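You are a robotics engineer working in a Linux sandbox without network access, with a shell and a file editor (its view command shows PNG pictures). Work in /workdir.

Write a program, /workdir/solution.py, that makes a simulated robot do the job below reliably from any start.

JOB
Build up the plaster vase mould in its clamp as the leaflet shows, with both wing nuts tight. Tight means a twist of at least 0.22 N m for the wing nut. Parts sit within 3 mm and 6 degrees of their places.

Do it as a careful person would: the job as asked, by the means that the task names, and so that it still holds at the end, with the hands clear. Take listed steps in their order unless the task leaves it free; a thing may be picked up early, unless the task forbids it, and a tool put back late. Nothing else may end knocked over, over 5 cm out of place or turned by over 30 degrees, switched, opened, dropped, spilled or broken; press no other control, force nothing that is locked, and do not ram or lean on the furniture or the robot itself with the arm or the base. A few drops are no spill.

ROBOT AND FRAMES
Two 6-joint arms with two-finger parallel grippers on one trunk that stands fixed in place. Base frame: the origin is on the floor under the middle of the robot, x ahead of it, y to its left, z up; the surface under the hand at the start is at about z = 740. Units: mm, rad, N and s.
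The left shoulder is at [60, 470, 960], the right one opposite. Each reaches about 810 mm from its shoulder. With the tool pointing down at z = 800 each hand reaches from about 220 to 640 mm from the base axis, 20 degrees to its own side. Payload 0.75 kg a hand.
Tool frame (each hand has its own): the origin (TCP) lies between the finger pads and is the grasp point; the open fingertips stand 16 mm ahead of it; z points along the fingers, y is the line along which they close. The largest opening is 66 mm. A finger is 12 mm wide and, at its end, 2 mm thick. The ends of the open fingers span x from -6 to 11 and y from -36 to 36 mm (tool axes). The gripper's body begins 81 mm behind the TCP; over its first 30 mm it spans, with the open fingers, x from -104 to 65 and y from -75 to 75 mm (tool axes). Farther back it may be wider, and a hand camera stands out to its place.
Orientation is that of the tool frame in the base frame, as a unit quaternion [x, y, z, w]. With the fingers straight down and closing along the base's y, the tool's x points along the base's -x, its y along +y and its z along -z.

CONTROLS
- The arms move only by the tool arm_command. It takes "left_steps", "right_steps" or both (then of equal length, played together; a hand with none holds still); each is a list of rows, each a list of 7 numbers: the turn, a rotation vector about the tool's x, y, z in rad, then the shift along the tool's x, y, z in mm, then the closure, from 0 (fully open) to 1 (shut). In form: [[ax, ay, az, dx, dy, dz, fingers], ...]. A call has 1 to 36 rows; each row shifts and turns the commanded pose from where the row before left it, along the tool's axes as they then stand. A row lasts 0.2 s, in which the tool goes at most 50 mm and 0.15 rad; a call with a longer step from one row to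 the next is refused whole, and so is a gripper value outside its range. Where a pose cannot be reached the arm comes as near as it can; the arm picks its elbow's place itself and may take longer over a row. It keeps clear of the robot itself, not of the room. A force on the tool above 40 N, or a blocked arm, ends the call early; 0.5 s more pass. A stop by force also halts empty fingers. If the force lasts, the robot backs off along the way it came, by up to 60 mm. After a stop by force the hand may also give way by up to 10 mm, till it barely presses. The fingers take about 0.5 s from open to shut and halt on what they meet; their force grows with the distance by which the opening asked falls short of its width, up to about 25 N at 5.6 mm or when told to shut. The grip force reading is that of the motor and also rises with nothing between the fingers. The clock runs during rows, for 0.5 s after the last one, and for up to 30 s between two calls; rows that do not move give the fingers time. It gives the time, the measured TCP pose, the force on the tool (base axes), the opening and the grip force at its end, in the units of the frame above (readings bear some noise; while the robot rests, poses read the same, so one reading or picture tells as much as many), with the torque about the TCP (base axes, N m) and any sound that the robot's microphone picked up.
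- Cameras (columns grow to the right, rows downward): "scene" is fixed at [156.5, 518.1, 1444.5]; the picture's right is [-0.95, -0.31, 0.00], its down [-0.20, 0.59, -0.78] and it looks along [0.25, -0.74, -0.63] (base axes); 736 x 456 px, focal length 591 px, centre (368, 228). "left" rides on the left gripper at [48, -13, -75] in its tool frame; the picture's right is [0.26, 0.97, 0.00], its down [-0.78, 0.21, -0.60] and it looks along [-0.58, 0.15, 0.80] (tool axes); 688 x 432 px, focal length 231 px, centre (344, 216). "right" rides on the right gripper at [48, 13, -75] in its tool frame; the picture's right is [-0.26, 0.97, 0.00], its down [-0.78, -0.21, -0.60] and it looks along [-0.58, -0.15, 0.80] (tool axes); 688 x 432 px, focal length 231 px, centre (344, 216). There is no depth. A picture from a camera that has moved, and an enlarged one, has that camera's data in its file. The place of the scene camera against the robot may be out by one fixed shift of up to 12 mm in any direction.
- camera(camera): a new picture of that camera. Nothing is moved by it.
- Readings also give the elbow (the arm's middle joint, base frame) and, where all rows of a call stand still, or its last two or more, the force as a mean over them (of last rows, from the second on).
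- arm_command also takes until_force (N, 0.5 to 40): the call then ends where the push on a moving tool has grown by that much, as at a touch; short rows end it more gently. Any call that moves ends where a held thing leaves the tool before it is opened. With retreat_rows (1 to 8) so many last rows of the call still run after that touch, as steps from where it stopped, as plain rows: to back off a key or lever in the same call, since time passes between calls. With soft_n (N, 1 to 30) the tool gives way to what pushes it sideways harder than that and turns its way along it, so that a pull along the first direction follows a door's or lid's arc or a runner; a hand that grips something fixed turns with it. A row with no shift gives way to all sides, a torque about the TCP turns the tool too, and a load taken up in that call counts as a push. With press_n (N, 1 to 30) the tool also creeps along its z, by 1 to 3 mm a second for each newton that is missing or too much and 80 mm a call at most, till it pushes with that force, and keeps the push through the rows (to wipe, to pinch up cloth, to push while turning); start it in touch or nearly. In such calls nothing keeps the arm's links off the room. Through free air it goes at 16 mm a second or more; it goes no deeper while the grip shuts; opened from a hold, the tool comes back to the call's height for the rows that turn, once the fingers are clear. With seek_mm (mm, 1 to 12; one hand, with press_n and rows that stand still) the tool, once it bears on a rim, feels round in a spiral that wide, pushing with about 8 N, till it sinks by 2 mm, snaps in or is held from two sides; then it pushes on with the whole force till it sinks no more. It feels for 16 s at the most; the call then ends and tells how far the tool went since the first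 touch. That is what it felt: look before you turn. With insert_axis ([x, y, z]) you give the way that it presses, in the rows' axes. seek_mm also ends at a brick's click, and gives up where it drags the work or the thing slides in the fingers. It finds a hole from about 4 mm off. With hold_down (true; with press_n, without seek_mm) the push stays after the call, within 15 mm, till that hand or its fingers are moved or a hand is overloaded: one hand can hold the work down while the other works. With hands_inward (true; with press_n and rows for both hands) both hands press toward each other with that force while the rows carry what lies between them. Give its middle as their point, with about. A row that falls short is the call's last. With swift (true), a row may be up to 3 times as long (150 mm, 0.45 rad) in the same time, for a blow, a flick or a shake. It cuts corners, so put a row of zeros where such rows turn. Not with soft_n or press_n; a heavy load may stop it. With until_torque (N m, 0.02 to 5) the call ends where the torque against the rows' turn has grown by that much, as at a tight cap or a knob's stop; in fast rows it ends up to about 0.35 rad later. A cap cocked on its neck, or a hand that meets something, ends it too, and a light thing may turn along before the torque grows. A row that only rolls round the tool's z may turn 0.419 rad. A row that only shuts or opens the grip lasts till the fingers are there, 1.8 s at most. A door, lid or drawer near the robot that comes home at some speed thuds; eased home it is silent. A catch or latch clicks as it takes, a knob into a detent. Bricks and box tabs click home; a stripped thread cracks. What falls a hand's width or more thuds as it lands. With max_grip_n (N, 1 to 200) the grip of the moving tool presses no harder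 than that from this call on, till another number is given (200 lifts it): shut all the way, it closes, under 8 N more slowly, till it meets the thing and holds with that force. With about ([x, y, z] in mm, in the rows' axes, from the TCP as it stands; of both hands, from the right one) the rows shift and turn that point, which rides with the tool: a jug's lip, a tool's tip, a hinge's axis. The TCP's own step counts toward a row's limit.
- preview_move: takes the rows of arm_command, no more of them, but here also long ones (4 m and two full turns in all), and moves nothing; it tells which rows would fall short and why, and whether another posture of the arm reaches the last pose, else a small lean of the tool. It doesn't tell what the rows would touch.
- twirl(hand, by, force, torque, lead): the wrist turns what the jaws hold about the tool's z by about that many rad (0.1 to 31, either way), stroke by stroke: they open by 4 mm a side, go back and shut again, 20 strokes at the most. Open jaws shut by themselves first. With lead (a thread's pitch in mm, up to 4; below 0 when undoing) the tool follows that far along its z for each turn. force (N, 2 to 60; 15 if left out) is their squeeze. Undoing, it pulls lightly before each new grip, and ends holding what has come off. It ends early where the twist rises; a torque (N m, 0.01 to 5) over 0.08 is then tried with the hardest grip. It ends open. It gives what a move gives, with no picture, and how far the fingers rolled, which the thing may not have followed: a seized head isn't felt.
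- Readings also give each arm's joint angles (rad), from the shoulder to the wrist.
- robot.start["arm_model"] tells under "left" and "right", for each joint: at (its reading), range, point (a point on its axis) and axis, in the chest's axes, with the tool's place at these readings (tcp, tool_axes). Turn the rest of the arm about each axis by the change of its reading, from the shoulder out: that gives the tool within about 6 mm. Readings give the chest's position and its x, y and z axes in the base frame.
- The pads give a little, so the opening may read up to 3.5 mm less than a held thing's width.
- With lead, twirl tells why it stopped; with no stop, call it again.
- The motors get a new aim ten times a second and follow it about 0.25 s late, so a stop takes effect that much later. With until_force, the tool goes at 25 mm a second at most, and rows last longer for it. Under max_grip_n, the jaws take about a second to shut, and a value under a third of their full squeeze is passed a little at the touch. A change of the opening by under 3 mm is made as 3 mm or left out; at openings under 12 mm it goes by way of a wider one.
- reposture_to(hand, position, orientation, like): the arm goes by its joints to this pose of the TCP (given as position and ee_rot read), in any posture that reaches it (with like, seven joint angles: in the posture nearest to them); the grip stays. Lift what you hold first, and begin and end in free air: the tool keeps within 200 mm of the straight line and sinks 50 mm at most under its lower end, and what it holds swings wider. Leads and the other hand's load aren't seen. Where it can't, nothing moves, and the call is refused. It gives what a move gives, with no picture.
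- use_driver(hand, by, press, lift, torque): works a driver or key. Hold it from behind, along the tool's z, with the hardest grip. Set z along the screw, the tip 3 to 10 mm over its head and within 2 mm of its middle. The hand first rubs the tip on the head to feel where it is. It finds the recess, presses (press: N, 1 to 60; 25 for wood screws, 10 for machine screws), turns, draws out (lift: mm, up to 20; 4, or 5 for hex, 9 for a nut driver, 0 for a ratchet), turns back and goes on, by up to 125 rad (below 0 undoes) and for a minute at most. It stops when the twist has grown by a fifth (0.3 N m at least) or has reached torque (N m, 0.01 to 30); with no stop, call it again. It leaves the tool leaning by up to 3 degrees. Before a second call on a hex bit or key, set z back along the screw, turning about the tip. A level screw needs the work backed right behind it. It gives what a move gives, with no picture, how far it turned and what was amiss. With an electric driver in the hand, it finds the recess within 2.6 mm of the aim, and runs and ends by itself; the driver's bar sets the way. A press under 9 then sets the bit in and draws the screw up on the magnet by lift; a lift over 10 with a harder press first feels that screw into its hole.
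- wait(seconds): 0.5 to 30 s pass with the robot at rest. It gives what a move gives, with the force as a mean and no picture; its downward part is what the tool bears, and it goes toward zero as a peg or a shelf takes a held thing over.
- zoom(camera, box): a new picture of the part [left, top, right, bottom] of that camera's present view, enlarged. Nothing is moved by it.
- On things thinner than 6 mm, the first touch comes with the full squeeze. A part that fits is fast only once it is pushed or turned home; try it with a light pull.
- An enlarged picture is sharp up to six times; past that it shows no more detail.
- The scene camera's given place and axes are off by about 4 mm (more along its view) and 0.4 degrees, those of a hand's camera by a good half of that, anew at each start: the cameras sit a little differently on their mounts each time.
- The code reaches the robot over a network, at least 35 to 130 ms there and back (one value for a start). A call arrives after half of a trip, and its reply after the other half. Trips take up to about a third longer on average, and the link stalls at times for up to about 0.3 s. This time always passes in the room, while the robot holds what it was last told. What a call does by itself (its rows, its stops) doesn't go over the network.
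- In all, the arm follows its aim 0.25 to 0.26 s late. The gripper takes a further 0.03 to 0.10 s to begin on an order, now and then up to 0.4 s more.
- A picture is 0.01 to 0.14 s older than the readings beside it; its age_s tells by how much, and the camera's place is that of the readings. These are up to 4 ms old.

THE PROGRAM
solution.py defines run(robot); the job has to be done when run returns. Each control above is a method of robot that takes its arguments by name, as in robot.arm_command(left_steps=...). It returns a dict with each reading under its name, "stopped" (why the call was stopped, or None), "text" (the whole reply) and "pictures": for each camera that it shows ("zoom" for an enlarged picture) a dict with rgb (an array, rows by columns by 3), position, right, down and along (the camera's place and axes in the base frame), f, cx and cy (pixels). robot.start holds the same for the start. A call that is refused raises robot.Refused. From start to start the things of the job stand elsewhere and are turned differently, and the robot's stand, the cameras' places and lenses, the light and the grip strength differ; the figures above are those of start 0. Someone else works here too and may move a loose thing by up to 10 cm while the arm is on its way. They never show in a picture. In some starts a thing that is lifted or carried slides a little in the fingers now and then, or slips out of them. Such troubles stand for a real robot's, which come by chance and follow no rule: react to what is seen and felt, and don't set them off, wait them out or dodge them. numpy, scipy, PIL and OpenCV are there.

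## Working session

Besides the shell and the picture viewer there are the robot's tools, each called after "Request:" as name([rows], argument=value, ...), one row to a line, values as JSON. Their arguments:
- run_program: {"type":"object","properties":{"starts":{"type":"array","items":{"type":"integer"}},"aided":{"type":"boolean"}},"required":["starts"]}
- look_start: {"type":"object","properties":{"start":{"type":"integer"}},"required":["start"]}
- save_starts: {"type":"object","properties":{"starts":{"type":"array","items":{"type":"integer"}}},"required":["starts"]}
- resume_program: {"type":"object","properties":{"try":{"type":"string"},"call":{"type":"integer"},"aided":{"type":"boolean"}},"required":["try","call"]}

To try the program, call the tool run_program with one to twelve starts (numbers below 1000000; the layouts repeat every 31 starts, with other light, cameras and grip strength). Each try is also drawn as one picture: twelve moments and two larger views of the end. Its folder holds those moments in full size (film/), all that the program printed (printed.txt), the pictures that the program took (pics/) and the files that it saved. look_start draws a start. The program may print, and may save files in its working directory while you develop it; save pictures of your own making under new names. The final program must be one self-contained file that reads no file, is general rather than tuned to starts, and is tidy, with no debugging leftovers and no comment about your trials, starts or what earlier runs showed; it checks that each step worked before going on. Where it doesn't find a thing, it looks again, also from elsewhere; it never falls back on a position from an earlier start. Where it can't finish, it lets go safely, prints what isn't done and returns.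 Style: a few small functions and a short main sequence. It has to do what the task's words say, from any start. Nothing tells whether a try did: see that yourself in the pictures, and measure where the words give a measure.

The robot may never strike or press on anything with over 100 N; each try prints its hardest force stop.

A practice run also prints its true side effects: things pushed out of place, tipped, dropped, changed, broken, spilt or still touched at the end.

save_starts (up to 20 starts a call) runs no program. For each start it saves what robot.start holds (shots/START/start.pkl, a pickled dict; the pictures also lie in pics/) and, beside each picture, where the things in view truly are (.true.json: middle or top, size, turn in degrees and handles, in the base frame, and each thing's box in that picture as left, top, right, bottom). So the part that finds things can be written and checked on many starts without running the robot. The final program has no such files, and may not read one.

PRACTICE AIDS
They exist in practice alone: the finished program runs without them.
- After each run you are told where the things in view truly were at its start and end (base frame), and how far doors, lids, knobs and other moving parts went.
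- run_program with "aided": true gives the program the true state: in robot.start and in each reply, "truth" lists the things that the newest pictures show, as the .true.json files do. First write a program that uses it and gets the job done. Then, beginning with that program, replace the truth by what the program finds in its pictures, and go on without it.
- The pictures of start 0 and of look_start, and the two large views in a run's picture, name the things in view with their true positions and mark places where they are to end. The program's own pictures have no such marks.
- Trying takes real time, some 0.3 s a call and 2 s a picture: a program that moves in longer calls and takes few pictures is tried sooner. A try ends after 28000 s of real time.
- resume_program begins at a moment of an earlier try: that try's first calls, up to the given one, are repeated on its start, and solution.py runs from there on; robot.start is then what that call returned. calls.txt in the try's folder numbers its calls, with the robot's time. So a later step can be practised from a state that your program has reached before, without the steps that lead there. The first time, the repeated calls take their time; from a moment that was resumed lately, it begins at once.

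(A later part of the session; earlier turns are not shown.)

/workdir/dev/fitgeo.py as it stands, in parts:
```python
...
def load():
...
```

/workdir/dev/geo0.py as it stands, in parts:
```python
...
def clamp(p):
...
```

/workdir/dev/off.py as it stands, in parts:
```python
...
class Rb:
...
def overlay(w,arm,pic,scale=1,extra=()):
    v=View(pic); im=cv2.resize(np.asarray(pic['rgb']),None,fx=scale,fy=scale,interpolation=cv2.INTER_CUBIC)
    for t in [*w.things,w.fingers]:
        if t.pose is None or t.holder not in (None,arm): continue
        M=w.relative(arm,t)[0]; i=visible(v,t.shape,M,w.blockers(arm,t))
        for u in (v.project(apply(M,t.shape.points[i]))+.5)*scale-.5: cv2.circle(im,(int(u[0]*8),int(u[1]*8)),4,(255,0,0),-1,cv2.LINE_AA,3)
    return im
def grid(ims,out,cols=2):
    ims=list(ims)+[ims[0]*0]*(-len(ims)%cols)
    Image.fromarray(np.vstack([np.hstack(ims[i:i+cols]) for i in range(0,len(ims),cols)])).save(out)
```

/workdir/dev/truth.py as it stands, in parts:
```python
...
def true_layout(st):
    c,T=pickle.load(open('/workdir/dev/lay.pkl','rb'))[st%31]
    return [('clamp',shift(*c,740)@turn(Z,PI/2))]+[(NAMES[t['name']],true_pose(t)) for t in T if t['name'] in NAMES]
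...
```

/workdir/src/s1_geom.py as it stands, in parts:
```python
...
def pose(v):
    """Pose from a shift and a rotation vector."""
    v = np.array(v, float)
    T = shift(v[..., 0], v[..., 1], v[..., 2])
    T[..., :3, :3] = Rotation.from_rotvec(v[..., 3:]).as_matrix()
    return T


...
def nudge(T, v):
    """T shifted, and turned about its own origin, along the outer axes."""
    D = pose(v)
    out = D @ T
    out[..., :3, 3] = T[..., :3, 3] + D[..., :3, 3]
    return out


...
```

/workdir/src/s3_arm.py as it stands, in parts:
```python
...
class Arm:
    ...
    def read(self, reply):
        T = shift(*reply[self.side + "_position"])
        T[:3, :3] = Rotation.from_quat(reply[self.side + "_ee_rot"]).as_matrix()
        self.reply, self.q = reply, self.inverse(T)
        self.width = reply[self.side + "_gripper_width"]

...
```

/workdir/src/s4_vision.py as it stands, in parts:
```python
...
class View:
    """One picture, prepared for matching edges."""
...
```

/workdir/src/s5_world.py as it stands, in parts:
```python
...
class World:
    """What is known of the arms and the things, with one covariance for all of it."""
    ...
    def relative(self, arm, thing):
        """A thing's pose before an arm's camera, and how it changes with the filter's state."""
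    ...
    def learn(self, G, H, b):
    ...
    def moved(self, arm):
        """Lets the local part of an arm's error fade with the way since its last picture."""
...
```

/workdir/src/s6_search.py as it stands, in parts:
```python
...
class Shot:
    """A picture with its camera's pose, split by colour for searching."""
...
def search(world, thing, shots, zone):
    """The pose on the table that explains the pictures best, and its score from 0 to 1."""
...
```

```bash
cd /workdir; ls src dev runs | head -80; cat src/s1_geom.py src/s2_shapes.py
```

```text
dev:
e1.py
e2.py
e3.py
e4.py
e5.py
fitgeo.py
geo.pkl
geo0.py
hand.pkl
kin0.py
lay.pkl
lib0.py
mont.py
off.py
truth.py
vis0.py

runs:
002_start0
003_start0
004_start0
005_start0
005_start4
005_start8
006_start0
007_start0
007_start13
007_start2
007_start8
008_start4
009_start1
009_start10
009_start11
009_start12
009_start14
009_start17
009_start19
009_start3
009_start5
009_start6
009_start7
009_start9

src:
s1_geom.py
s2_shapes.py
s3_arm.py
s4_vision.py
s5_world.py
s6_search.py
"""Builds the plaster vase mould in its clamp and tightens both wing nuts.

Every part has a small edge model. The hand cameras fit these models, and one
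filter keeps both the parts' poses and each arm's true kinematics up to date.
Units: mm and rad. Poses are 4 x 4 matrices, or stacks of them.
"""
import itertools

import cv2
import numpy as np
from numpy.linalg import inv, norm
from scipy.spatial import ConvexHull
from scipy.spatial.transform import Rotation

TABLE = 740.0
OPEN = 66.0
X, Y, Z = 0, 1, 2
PI = np.pi
DEG = PI / 180


class Trouble(Exception):
    """A step did not work."""


# ------------------------------------------------------------------ poses

def shift(x=0.0, y=0.0, z=0.0):
    p = np.stack(np.broadcast_arrays(x, y, z), -1)
    T = np.tile(np.eye(4), p.shape[:-1] + (1, 1))
    T[..., :3, 3] = p
    return T


def turn(axis, angle):
    T = np.tile(np.eye(4), np.shape(angle) + (1, 1))
    i, j = (axis + 1) % 3, (axis + 2) % 3
    T[..., i, i] = T[..., j, j] = np.cos(angle)
    T[..., j, i] = np.sin(angle)
    T[..., i, j] = -T[..., j, i]
    return T


def pose(v):
    """Pose from a shift and a rotation vector."""
    v = np.array(v, float)
    T = shift(v[..., 0], v[..., 1], v[..., 2])
    T[..., :3, :3] = Rotation.from_rotvec(v[..., 3:]).as_matrix()
    return T


def vector(T):
    """Shift and rotation vector of a pose."""
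    return np.concatenate([T[..., :3, 3], Rotation.from_matrix(T[..., :3, :3]).as_rotvec()], -1)


def nudge(T, v):
    """T shifted, and turned about its own origin, along the outer axes."""
    D = pose(v)
    out = D @ T
    out[..., :3, 3] = T[..., :3, 3] + D[..., :3, 3]
    return out


def apply(T, points):
    return points @ np.swapaxes(T[..., :3, :3], -1, -2) + T[..., None, :3, 3]


def line(A, B, step=5.0):
    """Poses along the straight way from A to B, without A."""
    v = np.r_[B[:3, 3] - A[:3, 3], vector(B @ inv(A))[3:]]
    n = int(max(norm(v[:3]), 150 * norm(v[3:])) / step) + 1
    return nudge(A, np.arange(1, n + 1)[:, None] / n * v)


def heading(T):
    return np.arctan2(T[..., 1, 0], T[..., 0, 0])


def wrap(angle, period=2 * PI):
    return (angle + period / 2) % period - period / 2


# ----------------------------------------------------------------- shapes

def rect(x0, x1, y0, y1, z):
    return np.array([[x0, y0, z], [x1, y0, z], [x1, y1, z], [x0, y1, z]], float)


def box(a, b, z):
    return rect(-a, a, -b, b, z)


def ring(r, z, x=0, y=0, n=24):
    a = np.arange(n) * 2 * PI / n
    return np.c_[x + r * np.cos(a), y + r * np.sin(a), np.full(n, z)]


def sample(a, b, step):
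    """Points along the segments from a to b, and the segment that each lies on."""
    counts = np.maximum(1, np.round(norm(b - a, axis=1) / step)).astype(int)
    i = np.repeat(np.arange(len(a)), counts)
    t = np.concatenate([(np.arange(c) + .5) / c for c in counts])
    return a[i] + t[:, None] * (b - a)[i], i


class Shape:
    """Edges for the cameras to match, and convex solids that hide and obstruct."""

    def __init__(self, colour=None, top=np.inf):
        self.colour, self.top = colour, top
        self.edges, self.solids, self.corners, self.wires = [], [], [], []

    def outline(self, points, facing=(0, 0, 1), closed=True):
        """Edges drawn on a face."""
        points = np.array(points, float)
        pairs = list(zip(points, np.roll(points, -1, 0)))
        self.edges += [(a, b, facing, facing, True) for a, b in (pairs if closed else pairs[:-1])]

    def block(self, low, high, edges="", solid=True, hole=False):
        """The solid between two rings. edges names its Low, High and Side edges that show;
        a small letter stands for those that show only in outline."""
        middle = (low.mean(0) + high.mean(0)) / 2
        sides = np.cross(np.roll(low, -1, 0) - low, high - low)
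        sides *= np.sign(((low - middle) * sides).sum(1))[:, None] * (-1 if hole else 1)
        up = np.tile(high.mean(0) - middle, (len(low), 1))
        kinds = {"l": (low, np.roll(low, -1, 0), sides, -up), "h": (high, np.roll(high, -1, 0), sides, up),
                 "s": (low, high, sides, np.roll(sides, 1, 0))}
        for letter in edges:
            self.edges += [(*edge, letter.isupper()) for edge in zip(*kinds[letter.lower()])]
        if solid and not hole:
            corners = np.vstack([low, high])
            planes = np.unique(ConvexHull(corners).equations.round(4), axis=0)
            self.solids.append((planes, middle, norm(corners - middle, axis=1).max()))
            self.corners.append(corners)
            self.wires += [sample(a, b, 7)[0] for a, b, _, _ in kinds.values()] + [corners]

    def done(self, step=2.0):
        self.wire = np.vstack(self.wires)
        self.middle = (self.wire.min(0) + self.wire.max(0)) / 2
        self.radius = norm(self.wire - self.middle, axis=1).max()
        if self.edges:
            a, b, one, other, sharp = (np.array(column) for column in zip(*self.edges))
            points, i = sample(a, b, step)
            mixed = np.argsort(np.arange(len(i)) * .618034 % 1)
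            i, self.points, self.step = i[mixed], points[mixed], step
            self.along = ((b - a) / norm(b - a, axis=1)[:, None])[i]
            self.faces, self.sharp = np.array([one[i], other[i]], float), sharp[i]
        return self

    def facing(self, eye, which=slice(None)):
        """Which edge points are turned towards an eye, or each of several."""
        one, other = (eye @ F.T > (F * self.points[which]).sum(1) for F in self.faces[:, which])
        return (one != other) | (one & self.sharp[which])

    def hides(self, points, eye, grow=-.15):
        hidden = np.zeros(len(points), bool)
        for planes, _, _ in self.solids:
            a, b = (p @ planes[:, :3].T + planes[:, 3] - grow for p in (points, eye))
            t = a / np.where(a == b, 1e-9, a - b)
            enter = np.where(a > 0, np.where(b > 0, 2, t), 0).max(1)
            hidden |= enter < np.where((a <= 0) & (b > 0), t, 1).min(1)
        return hidden

    def gap(self, points, limit):
        """About the least distance of the points from the solids, if under limit."""
        points = points.reshape(-1, 3)
        points = points[((points - self.middle) ** 2).sum(1) < (self.radius + limit) ** 2]
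        for planes, middle, radius in self.solids:
            near = points[((points - middle) ** 2).sum(1) < (radius + limit) ** 2]
            if len(near):
                limit = min(limit, (near @ planes[:, :3].T + planes[:, 3]).max(1).min())
        return limit


def clamp_shape():
    s = Shape("wood", top=18)
    s.block(box(104.1, 61.7, 0), box(104.1, 61.7, 17.5), "LHS")
    s.block(box(66.9, 51, 17.5), box(66.9, 51, 25.6), "LHS")
    s.outline(box(58.8, 43, 25.6))
    for x in (-ROD_X, ROD_X):
        s.block(ring(3.8, 24, x, n=12), ring(3.8, 132, x, n=12), "s")
        s.block(ring(3.7, 139, x, n=12), ring(3.7, ROD_TOP - .7, x, n=12), "hs")
        for z in (17.5, 132):
            s.block(ring(7.4, z, x, n=6), ring(7.4, z + 6.6, x, n=6), "LHs")
        for y in (-49.1, 49.1):
            s.outline(ring(3.8, 18.5, 92.2 * np.sign(x), y, 12))
    return s.done()


def foot_shape():
    s = Shape("plaster", top=18)
    s.block(box(56, 40, 0), box(56, 40, 17.4), "LS")
    s.block(ring(18, 17.4), ring(18, 27.1), "LHs")
    for side in (-1, 1):
        s.block(rect(side * 44.7, side * 56, -40, 40, 17.4), rect(side * 45.7, side * 56, -40, 40, 24.4), "HS")
        s.outline([[-44.7, side * 40, 17.4], [44.7, side * 40, 17.4]], closed=False)
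    return s.done()


def half_shape():
    s = Shape("plaster")
    levels = [(44, 40, 0), (44, 40, 44.4), (41.1, 37.2, 44.4), (41.1, 37.2, 61.5), (39.2, 35.2, 80)]
    for low, high, edges in ((0, 1, "LS"), (2, 3, "S"), (3, 4, "S")):
        s.block(*(rect(-x, x, 0, y, z) for x, y, z in (levels[low], levels[high])), edges, solid=low == 0)
    for side in (-1, 1):
        s.block(rect(side * 15, side * 40.5, 0, 36.6, 44), rect(side * 15, side * 39.2, 0, 35.2, 80))
    s.block(rect(-15, 15, 15, 36.6, 44), rect(-15, 15, 15, 35.2, 80))
    s.outline(rect(-44, 44, 0, 40, 44.4)[[1, 2, 3, 0]], closed=False)
    s.outline([*rect(-39.2, 39.2, 0, 35.2, 80)[[1, 2, 3, 0]], [-36.5, 0, 80], [-32.5, 4, 80], [-28.5, 0, 80],
               *ring(15.3, 79)[12::-1], [28.8, 0, 80], [32.5, -3.7, 80], [36.2, 0, 80]])
    s.outline([[32.5, -3.7, 0], [32.5, -3.7, 80]], (0, -1, 0), closed=False)
    return s.done()


def band_shape():
    s = Shape("blue")
    s.block(box(45.6, 41.5, 0), box(45.6, 41.5, 16), "lhs", solid=False)
    s.block(box(42.5, 38.4, 0), box(42.5, 38.4, 16), "lh", hole=True)
    for side in (-1, 1):
        for wall in ((-45.6, 45.6, side * 38.4, side * 41.5), (side * 42.5, side * 45.6, -41.5, 41.5)):
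            s.block(rect(*wall, 0), rect(*wall, 16))
        s.block(*(rect(-5.75, 5.75, side * 40.5, side * 61, z) for z in (0, 16)), "lhs")
    return s.done()


def collar_shape():
    s = Shape("plaster")
    s.block(ring(27.05, 4.5, n=36), ring(27.05, 29, n=36), "LHs")
    s.block(ring(14.5, 0), ring(14.5, 4.5), "ls")
    s.outline(ring(19, 29))
    return s.done()


def bar_shape():
    s = Shape("wood")
    s.block(box(100, 23, 0), box(100, 23, 14), "LHS")
    for r, x in ((5, -ROD_X), (14, 0), (5, ROD_X)):
        s.outline(ring(r, 14, x))
        s.outline(ring(r, 0, x), (0, 0, -1))
    return s.done()


def nut_shape():
    s = Shape("brass")
    s.block(ring(8.45, 0), ring(8.45, 11), "lhs")
    s.outline(ring(4.3, 11, n=12))
    s.outline(ring(4.3, 0, n=12), (0, 0, -1))
    wing = (7.5, 3), (17.3, 8.3), (19.1, 18.1), (17.6, 20.6), (12.3, 20.3), (7.25, 11.6)
    for side in (-1, 1):
        s.block(*(np.array([[side * x, y, z] for x, z in wing]) for y in (-1.8, 1.8)), "lhs")
    return s.done(1.0)


def hand_shape(opening, fingers_only=False):
    """The gripper in its tool frame."""
    s = Shape()
    levels = [(-1.7, 8, 0, 1.8, 16.44), (-16.1, 16.1, 4, 19.9, -24), (-23.5, 19, 4.5, 25, -36),
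              (-29, 28, 5.5, 26.5, -46), (-29, 28, 5.5, 26.5, -56), (-20, 20, 3, 26.5, -76)]
    for side in (-1, 1):
        rings = [rect(x0, x1, side * (opening / 2 + y0), side * (opening / 2 + y1), z) for x0, x1, y0, y1, z in levels]
        for k in range(len(rings) - 1):
            s.block(rings[k], rings[k + 1], "" if k else "ls")
    if not fingers_only:
        for x0, x1, y, z0, z1 in ((-25, 30, 77, -75, -100), (-45, 45, 42, -100, -240),
                                  (-110, -45, 24, -97, -150), (40, 68, 30, -68, -110)):
            s.block(rect(x0, x1, -y, y, z0), rect(x0, x1, -y, y, z1))
    return s.done(1.0)


ROD_X, ROD_TOP = 82.0, 162.0
```

```bash
cd /workdir; cat src/s3_arm.py src/s4_vision.py
```

```text
# ------------------------------------------------------------------- arms

class Arm:
    """One arm: its kinematics, what is known of their errors, and its motion."""

    SPREAD = np.r_[[.05] * 6, [.05] * 4, [4] * 3, [.008] * 3, 1.8, 1.8, 4, [.005] * 3, [1] * 3, [.004] * 3]
    ZERO, FLEX, BASE, MOUNT, DRIFT = slice(0, 6), slice(6, 10), slice(10, 16), slice(16, 22), slice(22, 28)

    def __init__(self, robot, side):
        self.robot, self.side = robot, side
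        start, model = robot.start, robot.start["arm_model"][side]
        shoulder, elbow, wrist = np.array(model["point"])[[1, 3, 5]]
        self.base = shift(*(shoulder + start["chest position"]))
        self.links = norm(elbow - shoulder), norm(wrist - elbow), norm(model["tcp"] - wrist)
        self.error = np.zeros(len(self.SPREAD))
        self.read(start)
        joints = [0, 1, 3, 4, 5, 6]
        zero = (self.q - np.array(start[side + "_joint angles"])[joints]) * [0, 1, 1, 0, 0, 0]
        self.low, self.high = np.array(model["range"])[joints].T + zero + [[.07], [-.07]]
        self.low[[2, 4]] = .25, .3
        self.aim, self.closure, self.held = self.q.copy(), 0.0, None
        self.sag, self.play = np.zeros(6), np.array([.003, .015, .008, .005, .005, .005])
        self.lens = inv(self.forward(self.q)) @ camera_pose(start["pictures"][side])

    def frames(self, q):
        """Frames of the shoulder, elbow, forearm, wrist and tool at joint angles q."""
        q = np.moveaxis(q, -1, 0)
        shoulder = self.base @ turn(Z, q[0]) @ turn(Y, q[1])
        elbow = shoulder @ shift(z=self.links[0]) @ turn(Y, q[2])
        forearm = elbow @ shift(z=self.links[1]) @ turn(Z, q[3])
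        wrist = forearm @ turn(Y, q[4])
        return shoulder, elbow, forearm, wrist, wrist @ turn(Z, q[5]) @ shift(z=self.links[2])

    def forward(self, q):
        return self.frames(q)[-1]

    def inverse(self, T):
        a, b, hand = self.links
        x, y, z = np.moveaxis(T[..., :3, 3] - hand * T[..., :3, 2] - self.base[:3, 3], -1, 0)
        bend = np.arccos(np.clip((x * x + y * y + z * z - a * a - b * b) / (2 * a * b), -1, 1))
        pan = np.arctan2(y, x)
        lift = np.arctan2(np.hypot(x, y), z) - np.arctan2(b * np.sin(bend), a + b * np.cos(bend))
        W = turn(Y, -lift - bend) @ turn(Z, -pan) @ T
        return np.stack([pan, lift, bend, np.arctan2(W[..., 1, 2], W[..., 0, 2]),
                         np.arccos(np.clip(W[..., 2, 2], -1, 1)), np.arctan2(W[..., 2, 1], -W[..., 2, 0])], -1)

    def slack(self, q, error):
        """How far the joints truly stand from their readings: wrong zeros and bending under weight."""
        frames = self.frames(q)
        weight = frames[-1][..., :3, 3] - 120 * frames[-1][..., :3, 2]
        lever = [(np.cross(weight - F[..., :3, 3], [0, 0, -1]) * F[..., :3, axis]).sum(-1)
                 for F, axis in zip(frames, (Y, Y, Z, Y))]
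        out = error[..., self.ZERO] + 0 * q
        out[..., 1:5] += error[..., self.FLEX] * np.stack(lever, -1) / 500
        return out

    def footing(self, error):
        return self.base @ pose(error[..., self.BASE]) @ inv(self.base)

    def tool(self, q=None, error=None):
        """True pose of the tool at readings q."""
        q, error = self.q if q is None else q, self.error if error is None else error
        return self.footing(error) @ self.forward(q + self.slack(q, error)) @ pose(error[..., self.DRIFT])

    def joints(self, T):
        """Readings at which the tool truly stands at T, and whether the arm can go there."""
        true = self.inverse(inv(self.footing(self.error)) @ T @ inv(pose(self.error[self.DRIFT])))
        q = true - self.slack(true - self.slack(true, self.error), self.error)
        return q, ((q > self.low) & (q < self.high)).all(-1) & (true[..., 2] > .1)

    def read(self, reply):
        T = shift(*reply[self.side + "_position"])
        T[:3, :3] = Rotation.from_quat(reply[self.side + "_ee_rot"]).as_matrix()
        self.reply, self.q = reply, self.inverse(T)
        self.width = reply[self.side + "_gripper_width"]

    def send(self, aims, **options):
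        """Plays joint aims as rows. Returns why it was stopped, or None."""
        rows = []
        for aim in aims:
            ends = self.forward(np.array([self.aim, aim]))
            v = vector(inv(ends[0]) @ ends[1])
            rolls = np.allclose(aim[:5], self.aim[:5], atol=1e-9)
            n = int(max(norm(v[:3]) / 45, norm(v[3:]) / (.4 if rolls else .14))) + 1
            T = self.forward(np.linspace(self.aim, aim, n + 1))
            rows += [[*v[3:], *v[:3], self.closure] for v in vector(inv(T[:-1]) @ T[1:]).round(7).tolist()]
            self.aim = np.array(aim)
        for i in range(0, len(rows), 36):
            self.read(self.robot.arm_command(**{self.side + "_steps": rows[i:i + 36]}, **options))
            if self.reply["stopped"]:
                self.aim = self.q + self.sag
                return self.reply["stopped"]
        return None


def camera_pose(picture):
    T = shift(*picture["position"])
    T[:3, :3] = Rotation.from_matrix(np.transpose([picture[k] for k in ("right", "down", "along")])).as_matrix()
    return T


# ----------------------------------------------------------------- vision

class View:
    """One picture, prepared for matching edges."""

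    def __init__(self, picture):
        self.f, self.centre = picture["f"], np.array([picture["cx"], picture["cy"]]) - .5
        self.rgb = cv2.GaussianBlur(np.asarray(picture["rgb"], np.float32), (0, 0), .7) + 4
        self.image = 16 * np.sqrt(self.rgb)
        self.size = np.array(self.rgb.shape[1::-1])
        smooth = cv2.GaussianBlur(self.image, (0, 0), .8).clip(0, 255).astype(np.uint8)
        gx, gy = (cv2.Sobel(smooth, cv2.CV_32F, *d) for d in ((1, 0), (0, 1)))
        slope = np.arctan2(2 * (gx * gy).sum(2), (gx * gx - gy * gy).sum(2)) / 2 + PI / 2
        edge = cv2.Canny(smooth, 16, 28, L2gradient=True) > 0
        self.distance = np.array([cv2.distanceTransform(
            np.uint8(~(edge & (abs(wrap(slope - k * PI / 8, PI)) < .3))), cv2.DIST_L2, 3) for k in range(8)])

    def project(self, points):
        return self.f * points[..., :2] / np.maximum(points[..., 2:], 1) + self.centre

    def inside(self, pixels):
        return ((pixels > 3) & (pixels < self.size - 4)).all(-1)

    def index(self, pixels):
        return tuple(np.moveaxis(np.clip(pixels + .5, 0, self.size - 1).astype(int), -1, 0)[::-1])

    def trace(self, shape, M, which):
        """Pixels of some edge points of a shape at camera poses M, and the edges' directions there."""
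        pixels = self.project(apply(M, shape.points[which]))
        return pixels, self.project(apply(M, shape.points[which] + shape.along[which])) - pixels

    def closeness(self, shape, M, which, blur):
        """For each pose and edge point: from 0 to 1, how near an edge of the same direction lies."""
        pixels, along = self.trace(shape, M, which)
        slope = np.round(np.arctan2(along[..., 1], along[..., 0]) * 8 / PI).astype(int) % 8
        return self.inside(pixels) / (1 + (self.distance[(slope, *self.index(pixels))] / blur) ** 2)

    def match(self, shape, M, which, reach):
        """For each edge point: how many pixels off the nearest clear edge lies, how clear it is,
        and how that offset changes as the shape moves."""
        pixels, along = self.trace(shape, M, which)
        spacing = norm(along, axis=1) + 1e-9
        along /= spacing[:, None]
        normal = along[:, ::-1] * [1, -1]
        k = np.arange(-reach - 1.5, reach + 1.6, .5)
        across = pixels[:, None] + k[:, None] * normal[:, None]
        profile = sum(cv2.remap(self.image, np.float32(across + s * along[:, None]), None, cv2.INTER_LINEAR,
                                borderMode=cv2.BORDER_REPLICATE) for s in (-1.5, 0, 1.5)) / 3
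        step = norm(profile[:, 2:] - profile[:, :-2], axis=2) / 3 ** .5
        before, here, after, k = step[:, :-2], step[:, 1:-1], step[:, 2:], k[2:-2]
        merit = (here >= after) * (here > before) * (here > 2) * np.sqrt(np.minimum(here, 25))
        merit = merit * np.exp(-.5 * (k / (.6 * reach)) ** 2)
        best = np.arange(len(pixels)), merit.argmax(1)
        a, b, c = before[best], here[best], after[best]
        offset = k[best[1]] + .5 * np.clip(.5 * (a - c) / np.minimum(a - 2 * b + c, -1e-6), -1, 1)
        weight = (merit[best] > 0) * np.sqrt(np.minimum(b, 12) / 12) * np.minimum(1, spacing * shape.step / 4)
        P = apply(M, shape.points[which])
        pull = np.c_[normal, -(normal * P[:, :2]).sum(1) / P[:, 2]] * self.f / P[:, 2:] @ M[:3, :3]
        return offset, weight, np.c_[pull, np.cross(shape.points[which], pull)]


def visible(view, shape, M, blockers):
    """Edge points of a shape that the picture shows. blockers are (shape, camera pose, margin)."""
    points = apply(M, shape.points)
    which = np.flatnonzero(shape.facing(inv(M)[:3, 3]) & (points[:, 2] > 20) & view.inside(view.project(points)))
    for other, N, margin in [(shape, M, -.15), *blockers]:
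        back = inv(N)
        which = which[~other.hides(apply(back, points[which]), back[:3, 3], margin)]
    return which


def climb(view, shape, M, root, which):
    """Coarse search among the poses M @ pose(root @ u), with u of unit spread. Returns the best u."""
    random, best = np.random.default_rng(0), np.zeros((1, 6))
    pixels = view.trace(shape, M @ pose(np.vstack([np.zeros(6), root.T])), which[:60])[0]
    spread = np.sqrt(((pixels[1:] - pixels[0]) ** 2).sum((0, 2)).mean())
    width = 1.0
    while spread * width > 1.5:
        count = int(np.clip(150 * spread * width, 300, 4000))
        u = np.vstack([best, best[random.integers(len(best), size=count)] + width * random.normal(size=(count, 6))])
        score = view.closeness(shape, M @ pose(u @ root.T), which[:120], 1 + spread * width / 5).mean(1)
        best = u[np.argsort(.004 * (u * u).sum(1) - score)[:12]]
        width /= 2
    return best[0]


def fit(view, shape, M, covariance, blockers):
    """Fits a shape, thought to lie at camera pose M. Returns the information matrix and vector
    for its offset from M, the fitted pose and the share of its edges found; or None if out of sight."""
    which = visible(view, shape, M, blockers)
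    if len(which) < 25:
        return None
    root = np.linalg.cholesky(covariance + 1e-12 * np.eye(6))
    u = climb(view, shape, M, root, which)
    for reach in (4, 3, 2.5, 2, 2):
        found = M @ pose(root @ u)
        if reach in (4, 2.5):
            which = visible(view, shape, found, blockers)
            if len(which) < 25:
                return None
        offset, weight, J = view.match(shape, found, which, reach)
        support = np.mean((weight > 0) & (abs(offset) < 1.2))
        weight = weight / (1 + (offset / (.35 * reach)) ** 2) ** 2 / .5 ** 2
        H = J.T * weight @ J
        b = J.T @ (weight * offset) + H @ root @ u
        u = np.linalg.solve(root.T @ H @ root + np.eye(6), root.T @ b)
    trust = inv(np.eye(6) + H * np.repeat([.15, .0015], 3) ** 2)
    return trust @ H, trust @ b, M @ pose(root @ u), support
```

```bash
cd /workdir; cat src/s5_world.py src/s6_search.py; cat /tmp/t.py; cat dev/off.py dev/truth.py
```

```text
# ------------------------------------------------------------------ world

LYING = shift(z=8.45) @ turn(X, PI / 2)


class Thing:
    """A part. Its pose is in the base frame, or in its holder's tool frame; None while it is lost."""

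    def __init__(self, name, shape, rests=(np.eye(4),)):
        self.name, self.shape, self.rests = name, shape, rests
        self.pose = self.holder = self.slot = None
        self.support = 0.0


class World:
    """What is known of the arms and the things, with one covariance for all of it."""

    def __init__(self, robot):
        self.robot = robot
        self.arms = [Arm(robot, side) for side in ("right", "left")]
        self.clamp, self.foot = Thing("clamp", clamp_shape()), Thing("foot piece", foot_shape())
        self.halves = [Thing("mould half", half_shape()) for _ in range(2)]
        self.band, self.collar = Thing("band", band_shape()), Thing("collar", collar_shape())
        self.bar, self.nuts = Thing("bar", bar_shape()), [Thing("wing nut", nut_shape(), [LYING]) for _ in range(2)]
        self.things = [self.clamp, self.bar, self.band, self.foot, *self.halves, self.collar, *self.nuts]
        self.fingers = Thing("fingers", None)
        start = 0
        for item in [*self.arms, *self.things, self.fingers]:
            item.slot = np.arange(start, start + (len(Arm.SPREAD) if item in self.arms else 6))
            start += len(item.slot)
        self.covariance = np.diag(np.r_[Arm.SPREAD, Arm.SPREAD, np.zeros(start - 2 * len(Arm.SPREAD))] ** 2)
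        self.last = {arm: arm.tool() for arm in self.arms}

    def put(self, thing, T, spread, holder=None):
        """Takes a thing to be at T, give or take spread (mm along, degrees about the outer axes)."""
        thing.pose, thing.holder = T, holder
        self.covariance[thing.slot, :] = self.covariance[:, thing.slot] = 0
        self.loosen(thing, spread)

    def loosen(self, thing, spread):
        self.covariance[thing.slot, thing.slot] += (np.array(spread) * np.repeat([1, DEG], 3)) ** 2

    def where(self, thing):
        return thing.holder.tool() @ thing.pose if thing.holder else thing.pose

    def camera(self, arm):
        return arm.tool() @ arm.lens @ pose(arm.error[Arm.MOUNT])

    def relative(self, arm, thing):
        """A thing's pose before an arm's camera, and how it changes with the filter's state."""
        slots = np.r_[arm.slot, thing.slot]
        steps = 1e-5 * np.eye(len(slots) + 1, len(slots), -1)
        error = arm.error + steps[:, :-6]
        camera = arm.lens @ pose(error[:, Arm.MOUNT])
        M = inv(camera if thing.holder else arm.tool(error=error) @ camera) @ nudge(thing.pose, steps[:, -6:])
        G = np.zeros((6, len(self.covariance)))
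        G[:, slots] = vector(inv(M[0]) @ M[1:]).T / 1e-5
        return M[0], G

    def blockers(self, arm, but=None):
        back = inv(self.camera(arm))
        found = [(t.shape, back @ self.where(t), .5) for t in self.things if t.pose is not None and t is not but]
        return found if but is self.fingers else [(hand_shape(arm.width, True), back @ arm.tool(), 1.5), *found]

    def measure(self, arm, view, thing):
        """Fits one thing in a picture and, if it is there, learns from it. None if it is out of sight."""
        M, G = self.relative(arm, thing)
        result = fit(view, thing.shape, M, G @ self.covariance @ G.T, self.blockers(arm, thing))
        if result is None:
            return None
        H, b, _, thing.support = result
        if thing.support < .5:
            return False
        self.learn(G, H, b)
        return True

    def learn(self, G, H, b):
        P = self.covariance
        gain = P @ G.T @ inv(np.eye(6) + H @ G @ P @ G.T)
        P = P - gain @ H @ G @ P
        self.covariance, change = (P + P.T) / 2, gain @ b
        for other in self.arms:
            other.error += change[other.slot]
        for other in self.things:
            if other.pose is not None:
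                other.pose = nudge(other.pose, change[other.slot])

    def moved(self, arm):
        """Lets the local part of an arm's error fade with the way since its last picture."""
        v = vector(inv(self.last[arm]) @ arm.tool())
        keep, slot = np.exp(-.05 - (norm(v[:3]) + 150 * norm(v[3:])) / 200), arm.slot[Arm.DRIFT]
        arm.error[Arm.DRIFT] *= keep
        self.covariance[slot, :] *= keep
        self.covariance[:, slot] *= keep
        self.covariance[slot, slot] += (1 - keep ** 2) * Arm.SPREAD[Arm.DRIFT] ** 2
        self.last[arm] = arm.tool()

    def see(self, arm, view):
        """Measures all that should be in a picture. Returns for each thing whether it was there."""
        seen = {}
        if not arm.held:
            self.fingers.shape = hand_shape(arm.width, True)
            self.put(self.fingers, np.eye(4), [.1, .1, .1, .05, .05, .05], arm)
            seen[self.fingers] = self.measure(arm, view, self.fingers)
        for thing in self.things:
            if thing.pose is not None and thing.holder in (None, arm):
                seen[thing] = self.measure(arm, view, thing)
        return seen


# ----------------------------------------------------------------- search

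class Shot:
    """A picture with its camera's pose, split by colour for searching."""

    def __init__(self, world, arm, view, zone):
        self.view, self.back = view, inv(world.camera(arm))
        self.hand = hand_shape(arm.width, True), self.back @ arm.tool(), 1.5
        self.open = ~self.cover(*self.hand[:2])
        table = view.project(apply(self.back, lattice(zone, 10, TABLE)))
        table = view.index(table[view.inside(table) & self.open[view.index(table)]])
        level = np.median(view.rgb[table], 0) if len(table[0]) else view.rgb.mean((0, 1))
        r, g, b = np.moveaxis(np.log(view.rgb / level), 2, 0)
        warm, green = r - b, g - (r + b) / 2
        self.colours = {"blue": warm < -.5, "wood": (abs(warm - .62) < .33) & (green < .13),
                        "brass": (warm > .5) & (green > .14), "plaster": (r + g + b > .6) & (abs(warm) < .22)}

    def cover(self, shape, M):
        mask = np.zeros(self.view.size[::-1], np.uint8)
        for corners in shape.corners:
            pixels = self.view.project(apply(M, corners)).clip(-9999, 9999)
            cv2.fillConvexPoly(mask, cv2.convexHull(np.int32(pixels.round())), 1)
        return cv2.dilate(mask, np.ones((5, 5))) > 0

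    def focus(self, colour, known):
        """Prepares a search for a colour, leaving out the known things that have it."""
        self.free = self.open.copy()
        for thing in known:
            if thing.shape.colour == colour:
                self.free &= ~self.cover(thing.shape, self.back @ thing.pose)
        self.mask = self.colours[colour] & self.free
        self.near = cv2.dilate(np.uint8(self.mask), np.ones((7, 7))) > 0

    def votes(self, shape, T, count, blur):
        """For each pose: how many of some edge points find an edge of the right colour, and how many could."""
        M, which = self.back @ T, slice(count)
        eyes = -np.einsum("kji,kj->ki", M[:, :3, :3], M[:, :3, 3])
        pixels = self.view.project(apply(M, shape.points[which]))
        index = self.view.index(pixels)
        shown = shape.facing(eyes, which) & self.view.inside(pixels) & self.free[index]
        found = self.view.closeness(shape, M, which, blur) * (.4 + .6 * self.near[index])
        return np.array([(found * shown).sum(1), shown.sum(1)])


def lattice(zone, step, z):
    (x0, y0), (x1, y1) = zone
    x, y = np.mgrid[x0:x1:step, y0:y1:step]
    return np.c_[x.ravel(), y.ravel(), np.full(x.size, z)]


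def likely_places(shape, rest, shots, zone):
    """Poses on the table at which the pictures show enough of a thing's colour."""
    centre, step = apply(rest, shape.middle[None])[0], np.clip(shape.radius / 6, 4, 9)
    points = lattice(zone, step, TABLE + min(apply(rest, shape.wire)[:, 2].max(), shape.top))
    coloured, shown = np.zeros((2, len(points)))
    for shot in shots:
        pixels = shot.view.project(apply(shot.back, points))
        inside, index = shot.view.inside(pixels), shot.view.index(pixels)
        coloured, shown = coloured + (inside & shot.mask[index]), shown + (inside & shot.free[index])
    share = (coloured / (shown + .3)).reshape(len(np.unique(points[:, 0])), -1)
    share = cv2.GaussianBlur(share, (0, 0), .4 * shape.radius / step).ravel()
    best = np.argsort(-share)[:400]
    x, y, _ = points[best[share[best] > .4 * share.max()]].T
    yaws = np.linspace(0, 2 * PI, int(max(24, shape.radius / 1.8)), endpoint=False)
    return (shift(x, y, TABLE)[:, None] @ turn(Z, yaws) @ shift(*-centre[:2]) @ rest).reshape(-1, 4, 4)


def search(world, thing, shots, zone):
    """The pose on the table that explains the pictures best, and its score from 0 to 1."""
    shape, random = thing.shape, np.random.default_rng(0)
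    for shot in shots:
        shot.focus(shape.colour, [t for t in world.things if t.pose is not None and not t.holder])
    T = np.concatenate([likely_places(shape, rest, shots, zone) for rest in thing.rests])
    if not len(T):
        return None, 0
    for count, blur, keep, step in ((60, 3, 150, 3), (100, 2, 40, 1.5), (200, 1.5, 10, .8), (400, 1.2, 1, 0)):
        found, shown = sum(shot.votes(shape, T, count, blur) for shot in shots)
        score = found / (shown + .06 * count)
        best = np.argsort(-score)[:keep]
        steps = random.normal(size=(16, len(best), 6)) * step * [1, 1, 0, 0, 0, 1.5 / shape.radius]
        T = np.concatenate([T[best], *nudge(T[best][None] + 0 * steps[..., :1, None], steps)])
    return T[0], score.max()

exec(open('/workdir/dev/off.py').read())
ims=[]
for st in map(int,sys.argv[1:]):
    L=pickle.load(open(f'/workdir/runs/009_start{st}/log.pkl','rb')); w=World(Rb(L['start'])); t0=time.time(); shots=[]; out=''
    zone=np.array([[300,-300],[700,250.]])
    for k,(side,q,width,pic) in enumerate(L['pics']):
        arm=w.arms[side=='left']; arm.q,arm.width=q,width; v=View(pic); w.moved(arm)
        if w.clamp.pose is None:
            w.see(arm,v)
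            T,sc=search(w,w.clamp,[Shot(w,arm,v,zone)],zone); out+='clamp %.2f '%sc
            w.put(w.clamp,T,[40,40,.1,.05,.05,10]); w.learn(w.relative(arm,w.clamp)[1],np.diag(np.array([6,6,1e3,9,9,.04])**-2.),np.zeros(6))
        seen=w.see(arm,v); out+='%d '%(100*w.clamp.support) if seen[w.clamp] is not None else '- '
        zone=w.clamp.pose[:2,3]+[[-240,-320],[190,320]]
        if seen[w.clamp] and k not in (3,7): shots.append(Shot(w,arm,v,zone))
    out+='err %.1f %.1f t%.0f|'%(*pose_error('clamp',w.clamp.pose,st),time.time()-t0)
    for t in w.things[1:]:
        T,sc=search(w,t,shots,zone); w.put(t,T,[3,3,.1,.05,.05,3]); out+=' %s %.2f %.0f %.0f |'%(t.name[:4],sc,*pose_error(t.name,T,st))
    out+=' false:'
    for t in w.things[1:]:
        if t in (w.halves[1],w.nuts[1]): continue
        T,sc=search(w,t,shots,zone); out+=' %.2f'%sc
    print(st,out,round(time.time()-t0))
import pickle,sys,time,glob,os
from PIL import Image
for f in sorted(glob.glob('/workdir/src/s[0-9]*.py')): exec(compile(open(f).read(),f,'exec'))
exec(open('/workdir/dev/truth.py').read())
np.set_printoptions(precision=2,suppress=True,linewidth=200)
class Rb:
    def __init__(s,start): s.start=start
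def overlay(w,arm,pic,scale=1,extra=()):
    v=View(pic); im=cv2.resize(np.asarray(pic['rgb']),None,fx=scale,fy=scale,interpolation=cv2.INTER_CUBIC)
    for t in [*w.things,w.fingers]:
        if t.pose is None or t.holder not in (None,arm): continue
        M=w.relative(arm,t)[0]; i=visible(v,t.shape,M,w.blockers(arm,t))
        for u in (v.project(apply(M,t.shape.points[i]))+.5)*scale-.5: cv2.circle(im,(int(u[0]*8),int(u[1]*8)),4,(255,0,0),-1,cv2.LINE_AA,3)
    return im
def grid(ims,out,cols=2):
    ims=list(ims)+[ims[0]*0]*(-len(ims)%cols)
    Image.fromarray(np.vstack([np.hstack(ims[i:i+cols]) for i in range(0,len(ims),cols)])).save(out)
NAMES={'plaster foot piece':'foot piece','plaster mould half':'mould half','mould band':'band','plaster pouring collar':'collar','clamp bar':'bar','wing nut':'wing nut'}
def true_pose(t):
    x,y,z=t['centre']; T=shift(x,y,740)@turn(Z,t['yaw']*DEG)
    if t['name']=='plaster mould half': T=T@shift(0,-18,0)
    if t['name']=='wing nut': T=T@shift(0,10.5,8.45)@turn(X,PI/2)
    return T
def true_layout(st):
    c,T=pickle.load(open('/workdir/dev/lay.pkl','rb'))[st%31]
    return [('clamp',shift(*c,740)@turn(Z,PI/2))]+[(NAMES[t['name']],true_pose(t)) for t in T if t['name'] in NAMES]
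def put_truth(w,st,spread=(.4,.4,.1,.05,.05,.4)):
    L=true_layout(st)
    for t in w.things:
        k=[i for i,(n,_) in enumerate(L) if n==t.name]
        if k: w.put(t,L.pop(k[0])[1],spread)
        else: print('missing',st,t.name)
def pose_error(name,T,st):
    best=None
    for n,U in true_layout(st):
        if n!=name: continue
        d=(T[:3,3]-U[:3,3]); y=wrap(heading(T)-heading(U),{'mould half':2*PI,'wing nut':2*PI,'collar':1e-6}.get(name,PI))
        if best is None or norm(d)<best[0]: best=(norm(d),y/DEG)
    return best
```

```bash
cd /workdir; python3 - <<'E'
s=open('src/s6_search.py').read()
s=s.replace("""        steps = random.normal(size=(16, len(best), 6)) * step * [1, 1, 0, 0, 0, 1.5 / shape.radius]
        T = np.concatenate([T[best], *nudge(T[best][None] + 0 * steps[..., :1, None], steps)])
""","""        steps = random.normal(size=(16 * len(best), 6)) * step * [1, 1, 0, 0, 0, 1.5 / shape.radius]
        T = np.concatenate([T[best], nudge(np.repeat(T[best], 16, 0), steps)])
""")
open('src/s6_search.py','w').write(s)
E
cp /tmp/t.py dev/tdet.py; cp /tmp/e6.py dev/e6.py
export OMP_NUM_THREADS=1 OPENBLAS_NUM_THREADS=1
(python3 dev/tdet.py 17 1 3 5 6 7 > /tmp/o1 2>&1 &) ; python3 dev/tdet.py 9 10 11 12 14 19; sleep 10; cat /tmp/o1
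```

```text
9 clamp 0.57 94 95 99 96 82 91 98 90 err 15.2 -0.6 t7| bar 0.45 31 -2 | band 0.45 37 0 | foot 0.29 30 -0 | moul 0.26 13 -2 | moul 0.26 13 -1 | coll 0.17 367 -0 | wing 0.57 14 1 | wing 0.41 29 0 | false: 0.48 0.17 0.19 0.24 0.30 0.31 59
10 clamp 0.57 96 97 91 95 97 93 87 96 err 5.0 -0.0 t6| bar 0.58 4 -1 | band 0.21 23 -2 | foot 0.40 5 1 | moul 0.42 6 0 | moul 0.33 6 -0 | coll 0.51 6 0 | wing 0.58 8 0 | wing 0.43 6 -0 | false: 0.26 0.18 0.19 0.27 0.19 0.33 45
11 clamp 0.52 95 93 98 97 96 90 88 96 err 6.8 0.6 t5| bar 0.56 7 1 | band 0.46 9 0 | foot 0.42 11 -0 | moul 0.31 9 0 | moul 0.30 5 1 | coll 0.16 321 0 | wing 0.39 10 3 | wing 0.35 3 2 | false: 0.26 0.17 0.19 0.23 0.48 0.31 39
12 clamp 0.53 96 92 88 94 94 94 89 96 err 4.4 -0.0 t5| bar 0.46 7 0 | band 0.18 184 -24 | foot 0.45 4 0 | moul 0.32 3 -0 | moul 0.28 8 -1 | coll 0.39 21 -0 | wing 0.41 4 2 | wing 0.37 4 5 | false: 0.20 0.30 0.11 0.22 0.17 0.25 40
14 clamp 0.60 88 93 94 96 97 88 96 95 err 2.8 -0.2 t5| bar 0.52 10 0 | band 0.34 14 -0 | foot 0.46 4 1 | moul 0.29 7 -1 | moul 0.28 5 1 | coll 0.31 12 -0 | wing 0.41 5 1 | wing 0.39 4 3 | false: 0.22 0.19 0.12 0.19 0.16 0.27 42
19 clamp 0.54 91 97 87 94 95 94 86 95 err 3.8 -0.1 t5| bar 0.70 5 -1 | band 0.25 19 -2 | foot 0.43 5 -0 | moul 0.31 5 0 | moul 0.29 4 -3 | coll 0.18 604 0 | wing 0.41 4 0 | wing 0.39 6 -1 | false: 0.31 0.18 0.22 0.28 0.43 0.30 56
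17 clamp 0.49 91 94 88 87 91 - 88 92 err 3.0 0.1 t7| bar 0.65 5 -1 | band 0.27 10 87 | foot 0.42 7 -1 | moul 0.29 4 3 | moul 0.27 364 89 | coll 0.38 5 -0 | wing 0.47 6 -1 | wing 0.40 5 -2 | false: 0.21 0.15 0.15 0.26 0.19 0.25 43
1 clamp 0.55 92 92 88 93 92 94 86 92 err 2.0 -0.2 t5| bar 0.75 2 -1 | band 0.46 2 1 | foot 0.41 5 -0 | moul 0.37 2 -0 | moul 0.32 2 0 | coll 0.52 1 0 | wing 0.38 2 3 | wing 0.35 3 -1 | false: 0.26 0.18 0.18 0.26 0.18 0.30 46
3 clamp 0.54 90 92 87 92 97 96 89 96 err 2.9 -0.3 t4| bar 0.45 7 -0 | band 0.18 272 81 | foot 0.35 7 0 | moul 0.31 1 1 | moul 0.28 146 9 | coll 0.16 260 -0 | wing 0.29 410 -70 | wing 0.29 8 1 | false: 0.24 0.40 0.23 0.28 0.34 0.28 43
5 clamp 0.60 95 89 98 97 91 88 96 96 err 4.1 -0.2 t4| bar 0.49 9 1 | band 0.18 253 -70 | foot 0.56 7 1 | moul 0.37 4 -0 | moul 0.29 3 -1 | coll 0.49 5 -0 | wing 0.46 5 -1 | wing 0.34 3 3 | false: 0.26 0.38 0.15 0.19 0.19 0.27 39
6 clamp 0.57 98 94 92 97 95 95 91 96 err 3.0 0.1 t6| bar 0.72 2 0 | band 0.21 279 -32 | foot 0.52 4 1 | moul 0.40 4 0 | moul 0.38 3 1 | coll 0.45 4 -0 | wing 0.45 3 -2 | wing 0.39 4 -2 | false: 0.21 0.34 0.12 0.24 0.21 0.28 43
7 clamp 0.52 82 91 91 92 92 91 82 92 err 4.3 -0.4 t6| bar 0.51 2 1 | band 0.17 221 -14 | foot 0.46 1 -0 | moul 0.42 6 -1 | moul 0.33 6 -2 | coll 0.51 1 0 | wing 0.47 5 1 | wing 0.29 1 8 | false: 0.20 0.35 0.15 0.18 0.14 0.19 47
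```

```bash
cd /workdir; cat > /tmp/t2.py <<'E'
exec(open('/workdir/dev/off.py').read())
st=int(sys.argv[1])
L=pickle.load(open(f'/workdir/runs/009_start{st}/log.pkl','rb')); w=World(Rb(L['start'])); ims=[]
zone=np.array([[300,-300],[700,250.]])
for k,(side,q,width,pic) in enumerate(L['pics']):
    arm=w.arms[side=='left']; arm.q,arm.width=q,width; v=View(pic); w.moved(arm)
    if w.clamp.pose is None:
        w.see(arm,v)
        T,sc=search(w,w.clamp,[Shot(w,arm,v,zone)],zone)
        w.put(w.clamp,T,[40,40,.1,.05,.05,10]); w.learn(w.relative(arm,w.clamp)[1],np.diag(np.array([6,6,1e3,9,9,.04])**-2.),np.zeros(6))
    seen=w.see(arm,v)
    L0=true_layout(st); D=w.clamp.pose@inv(L0[0][1])
    for t in w.things[1:]:
        kk=[i for i,(n,_) in enumerate(L0) if n==t.name]; t.pose=D@L0.pop(kk[0])[1]
    ims.append(overlay(w,arm,pic))
    for t in w.things[1:]: t.pose=None
grid([ims[i] for i in (0,1,2,4,5,6)],'/tmp/o.png')
E
export OMP_NUM_THREADS=1 OPENBLAS_NUM_THREADS=1; python3 /tmp/t2.py 9
```

```text
(no output)
```

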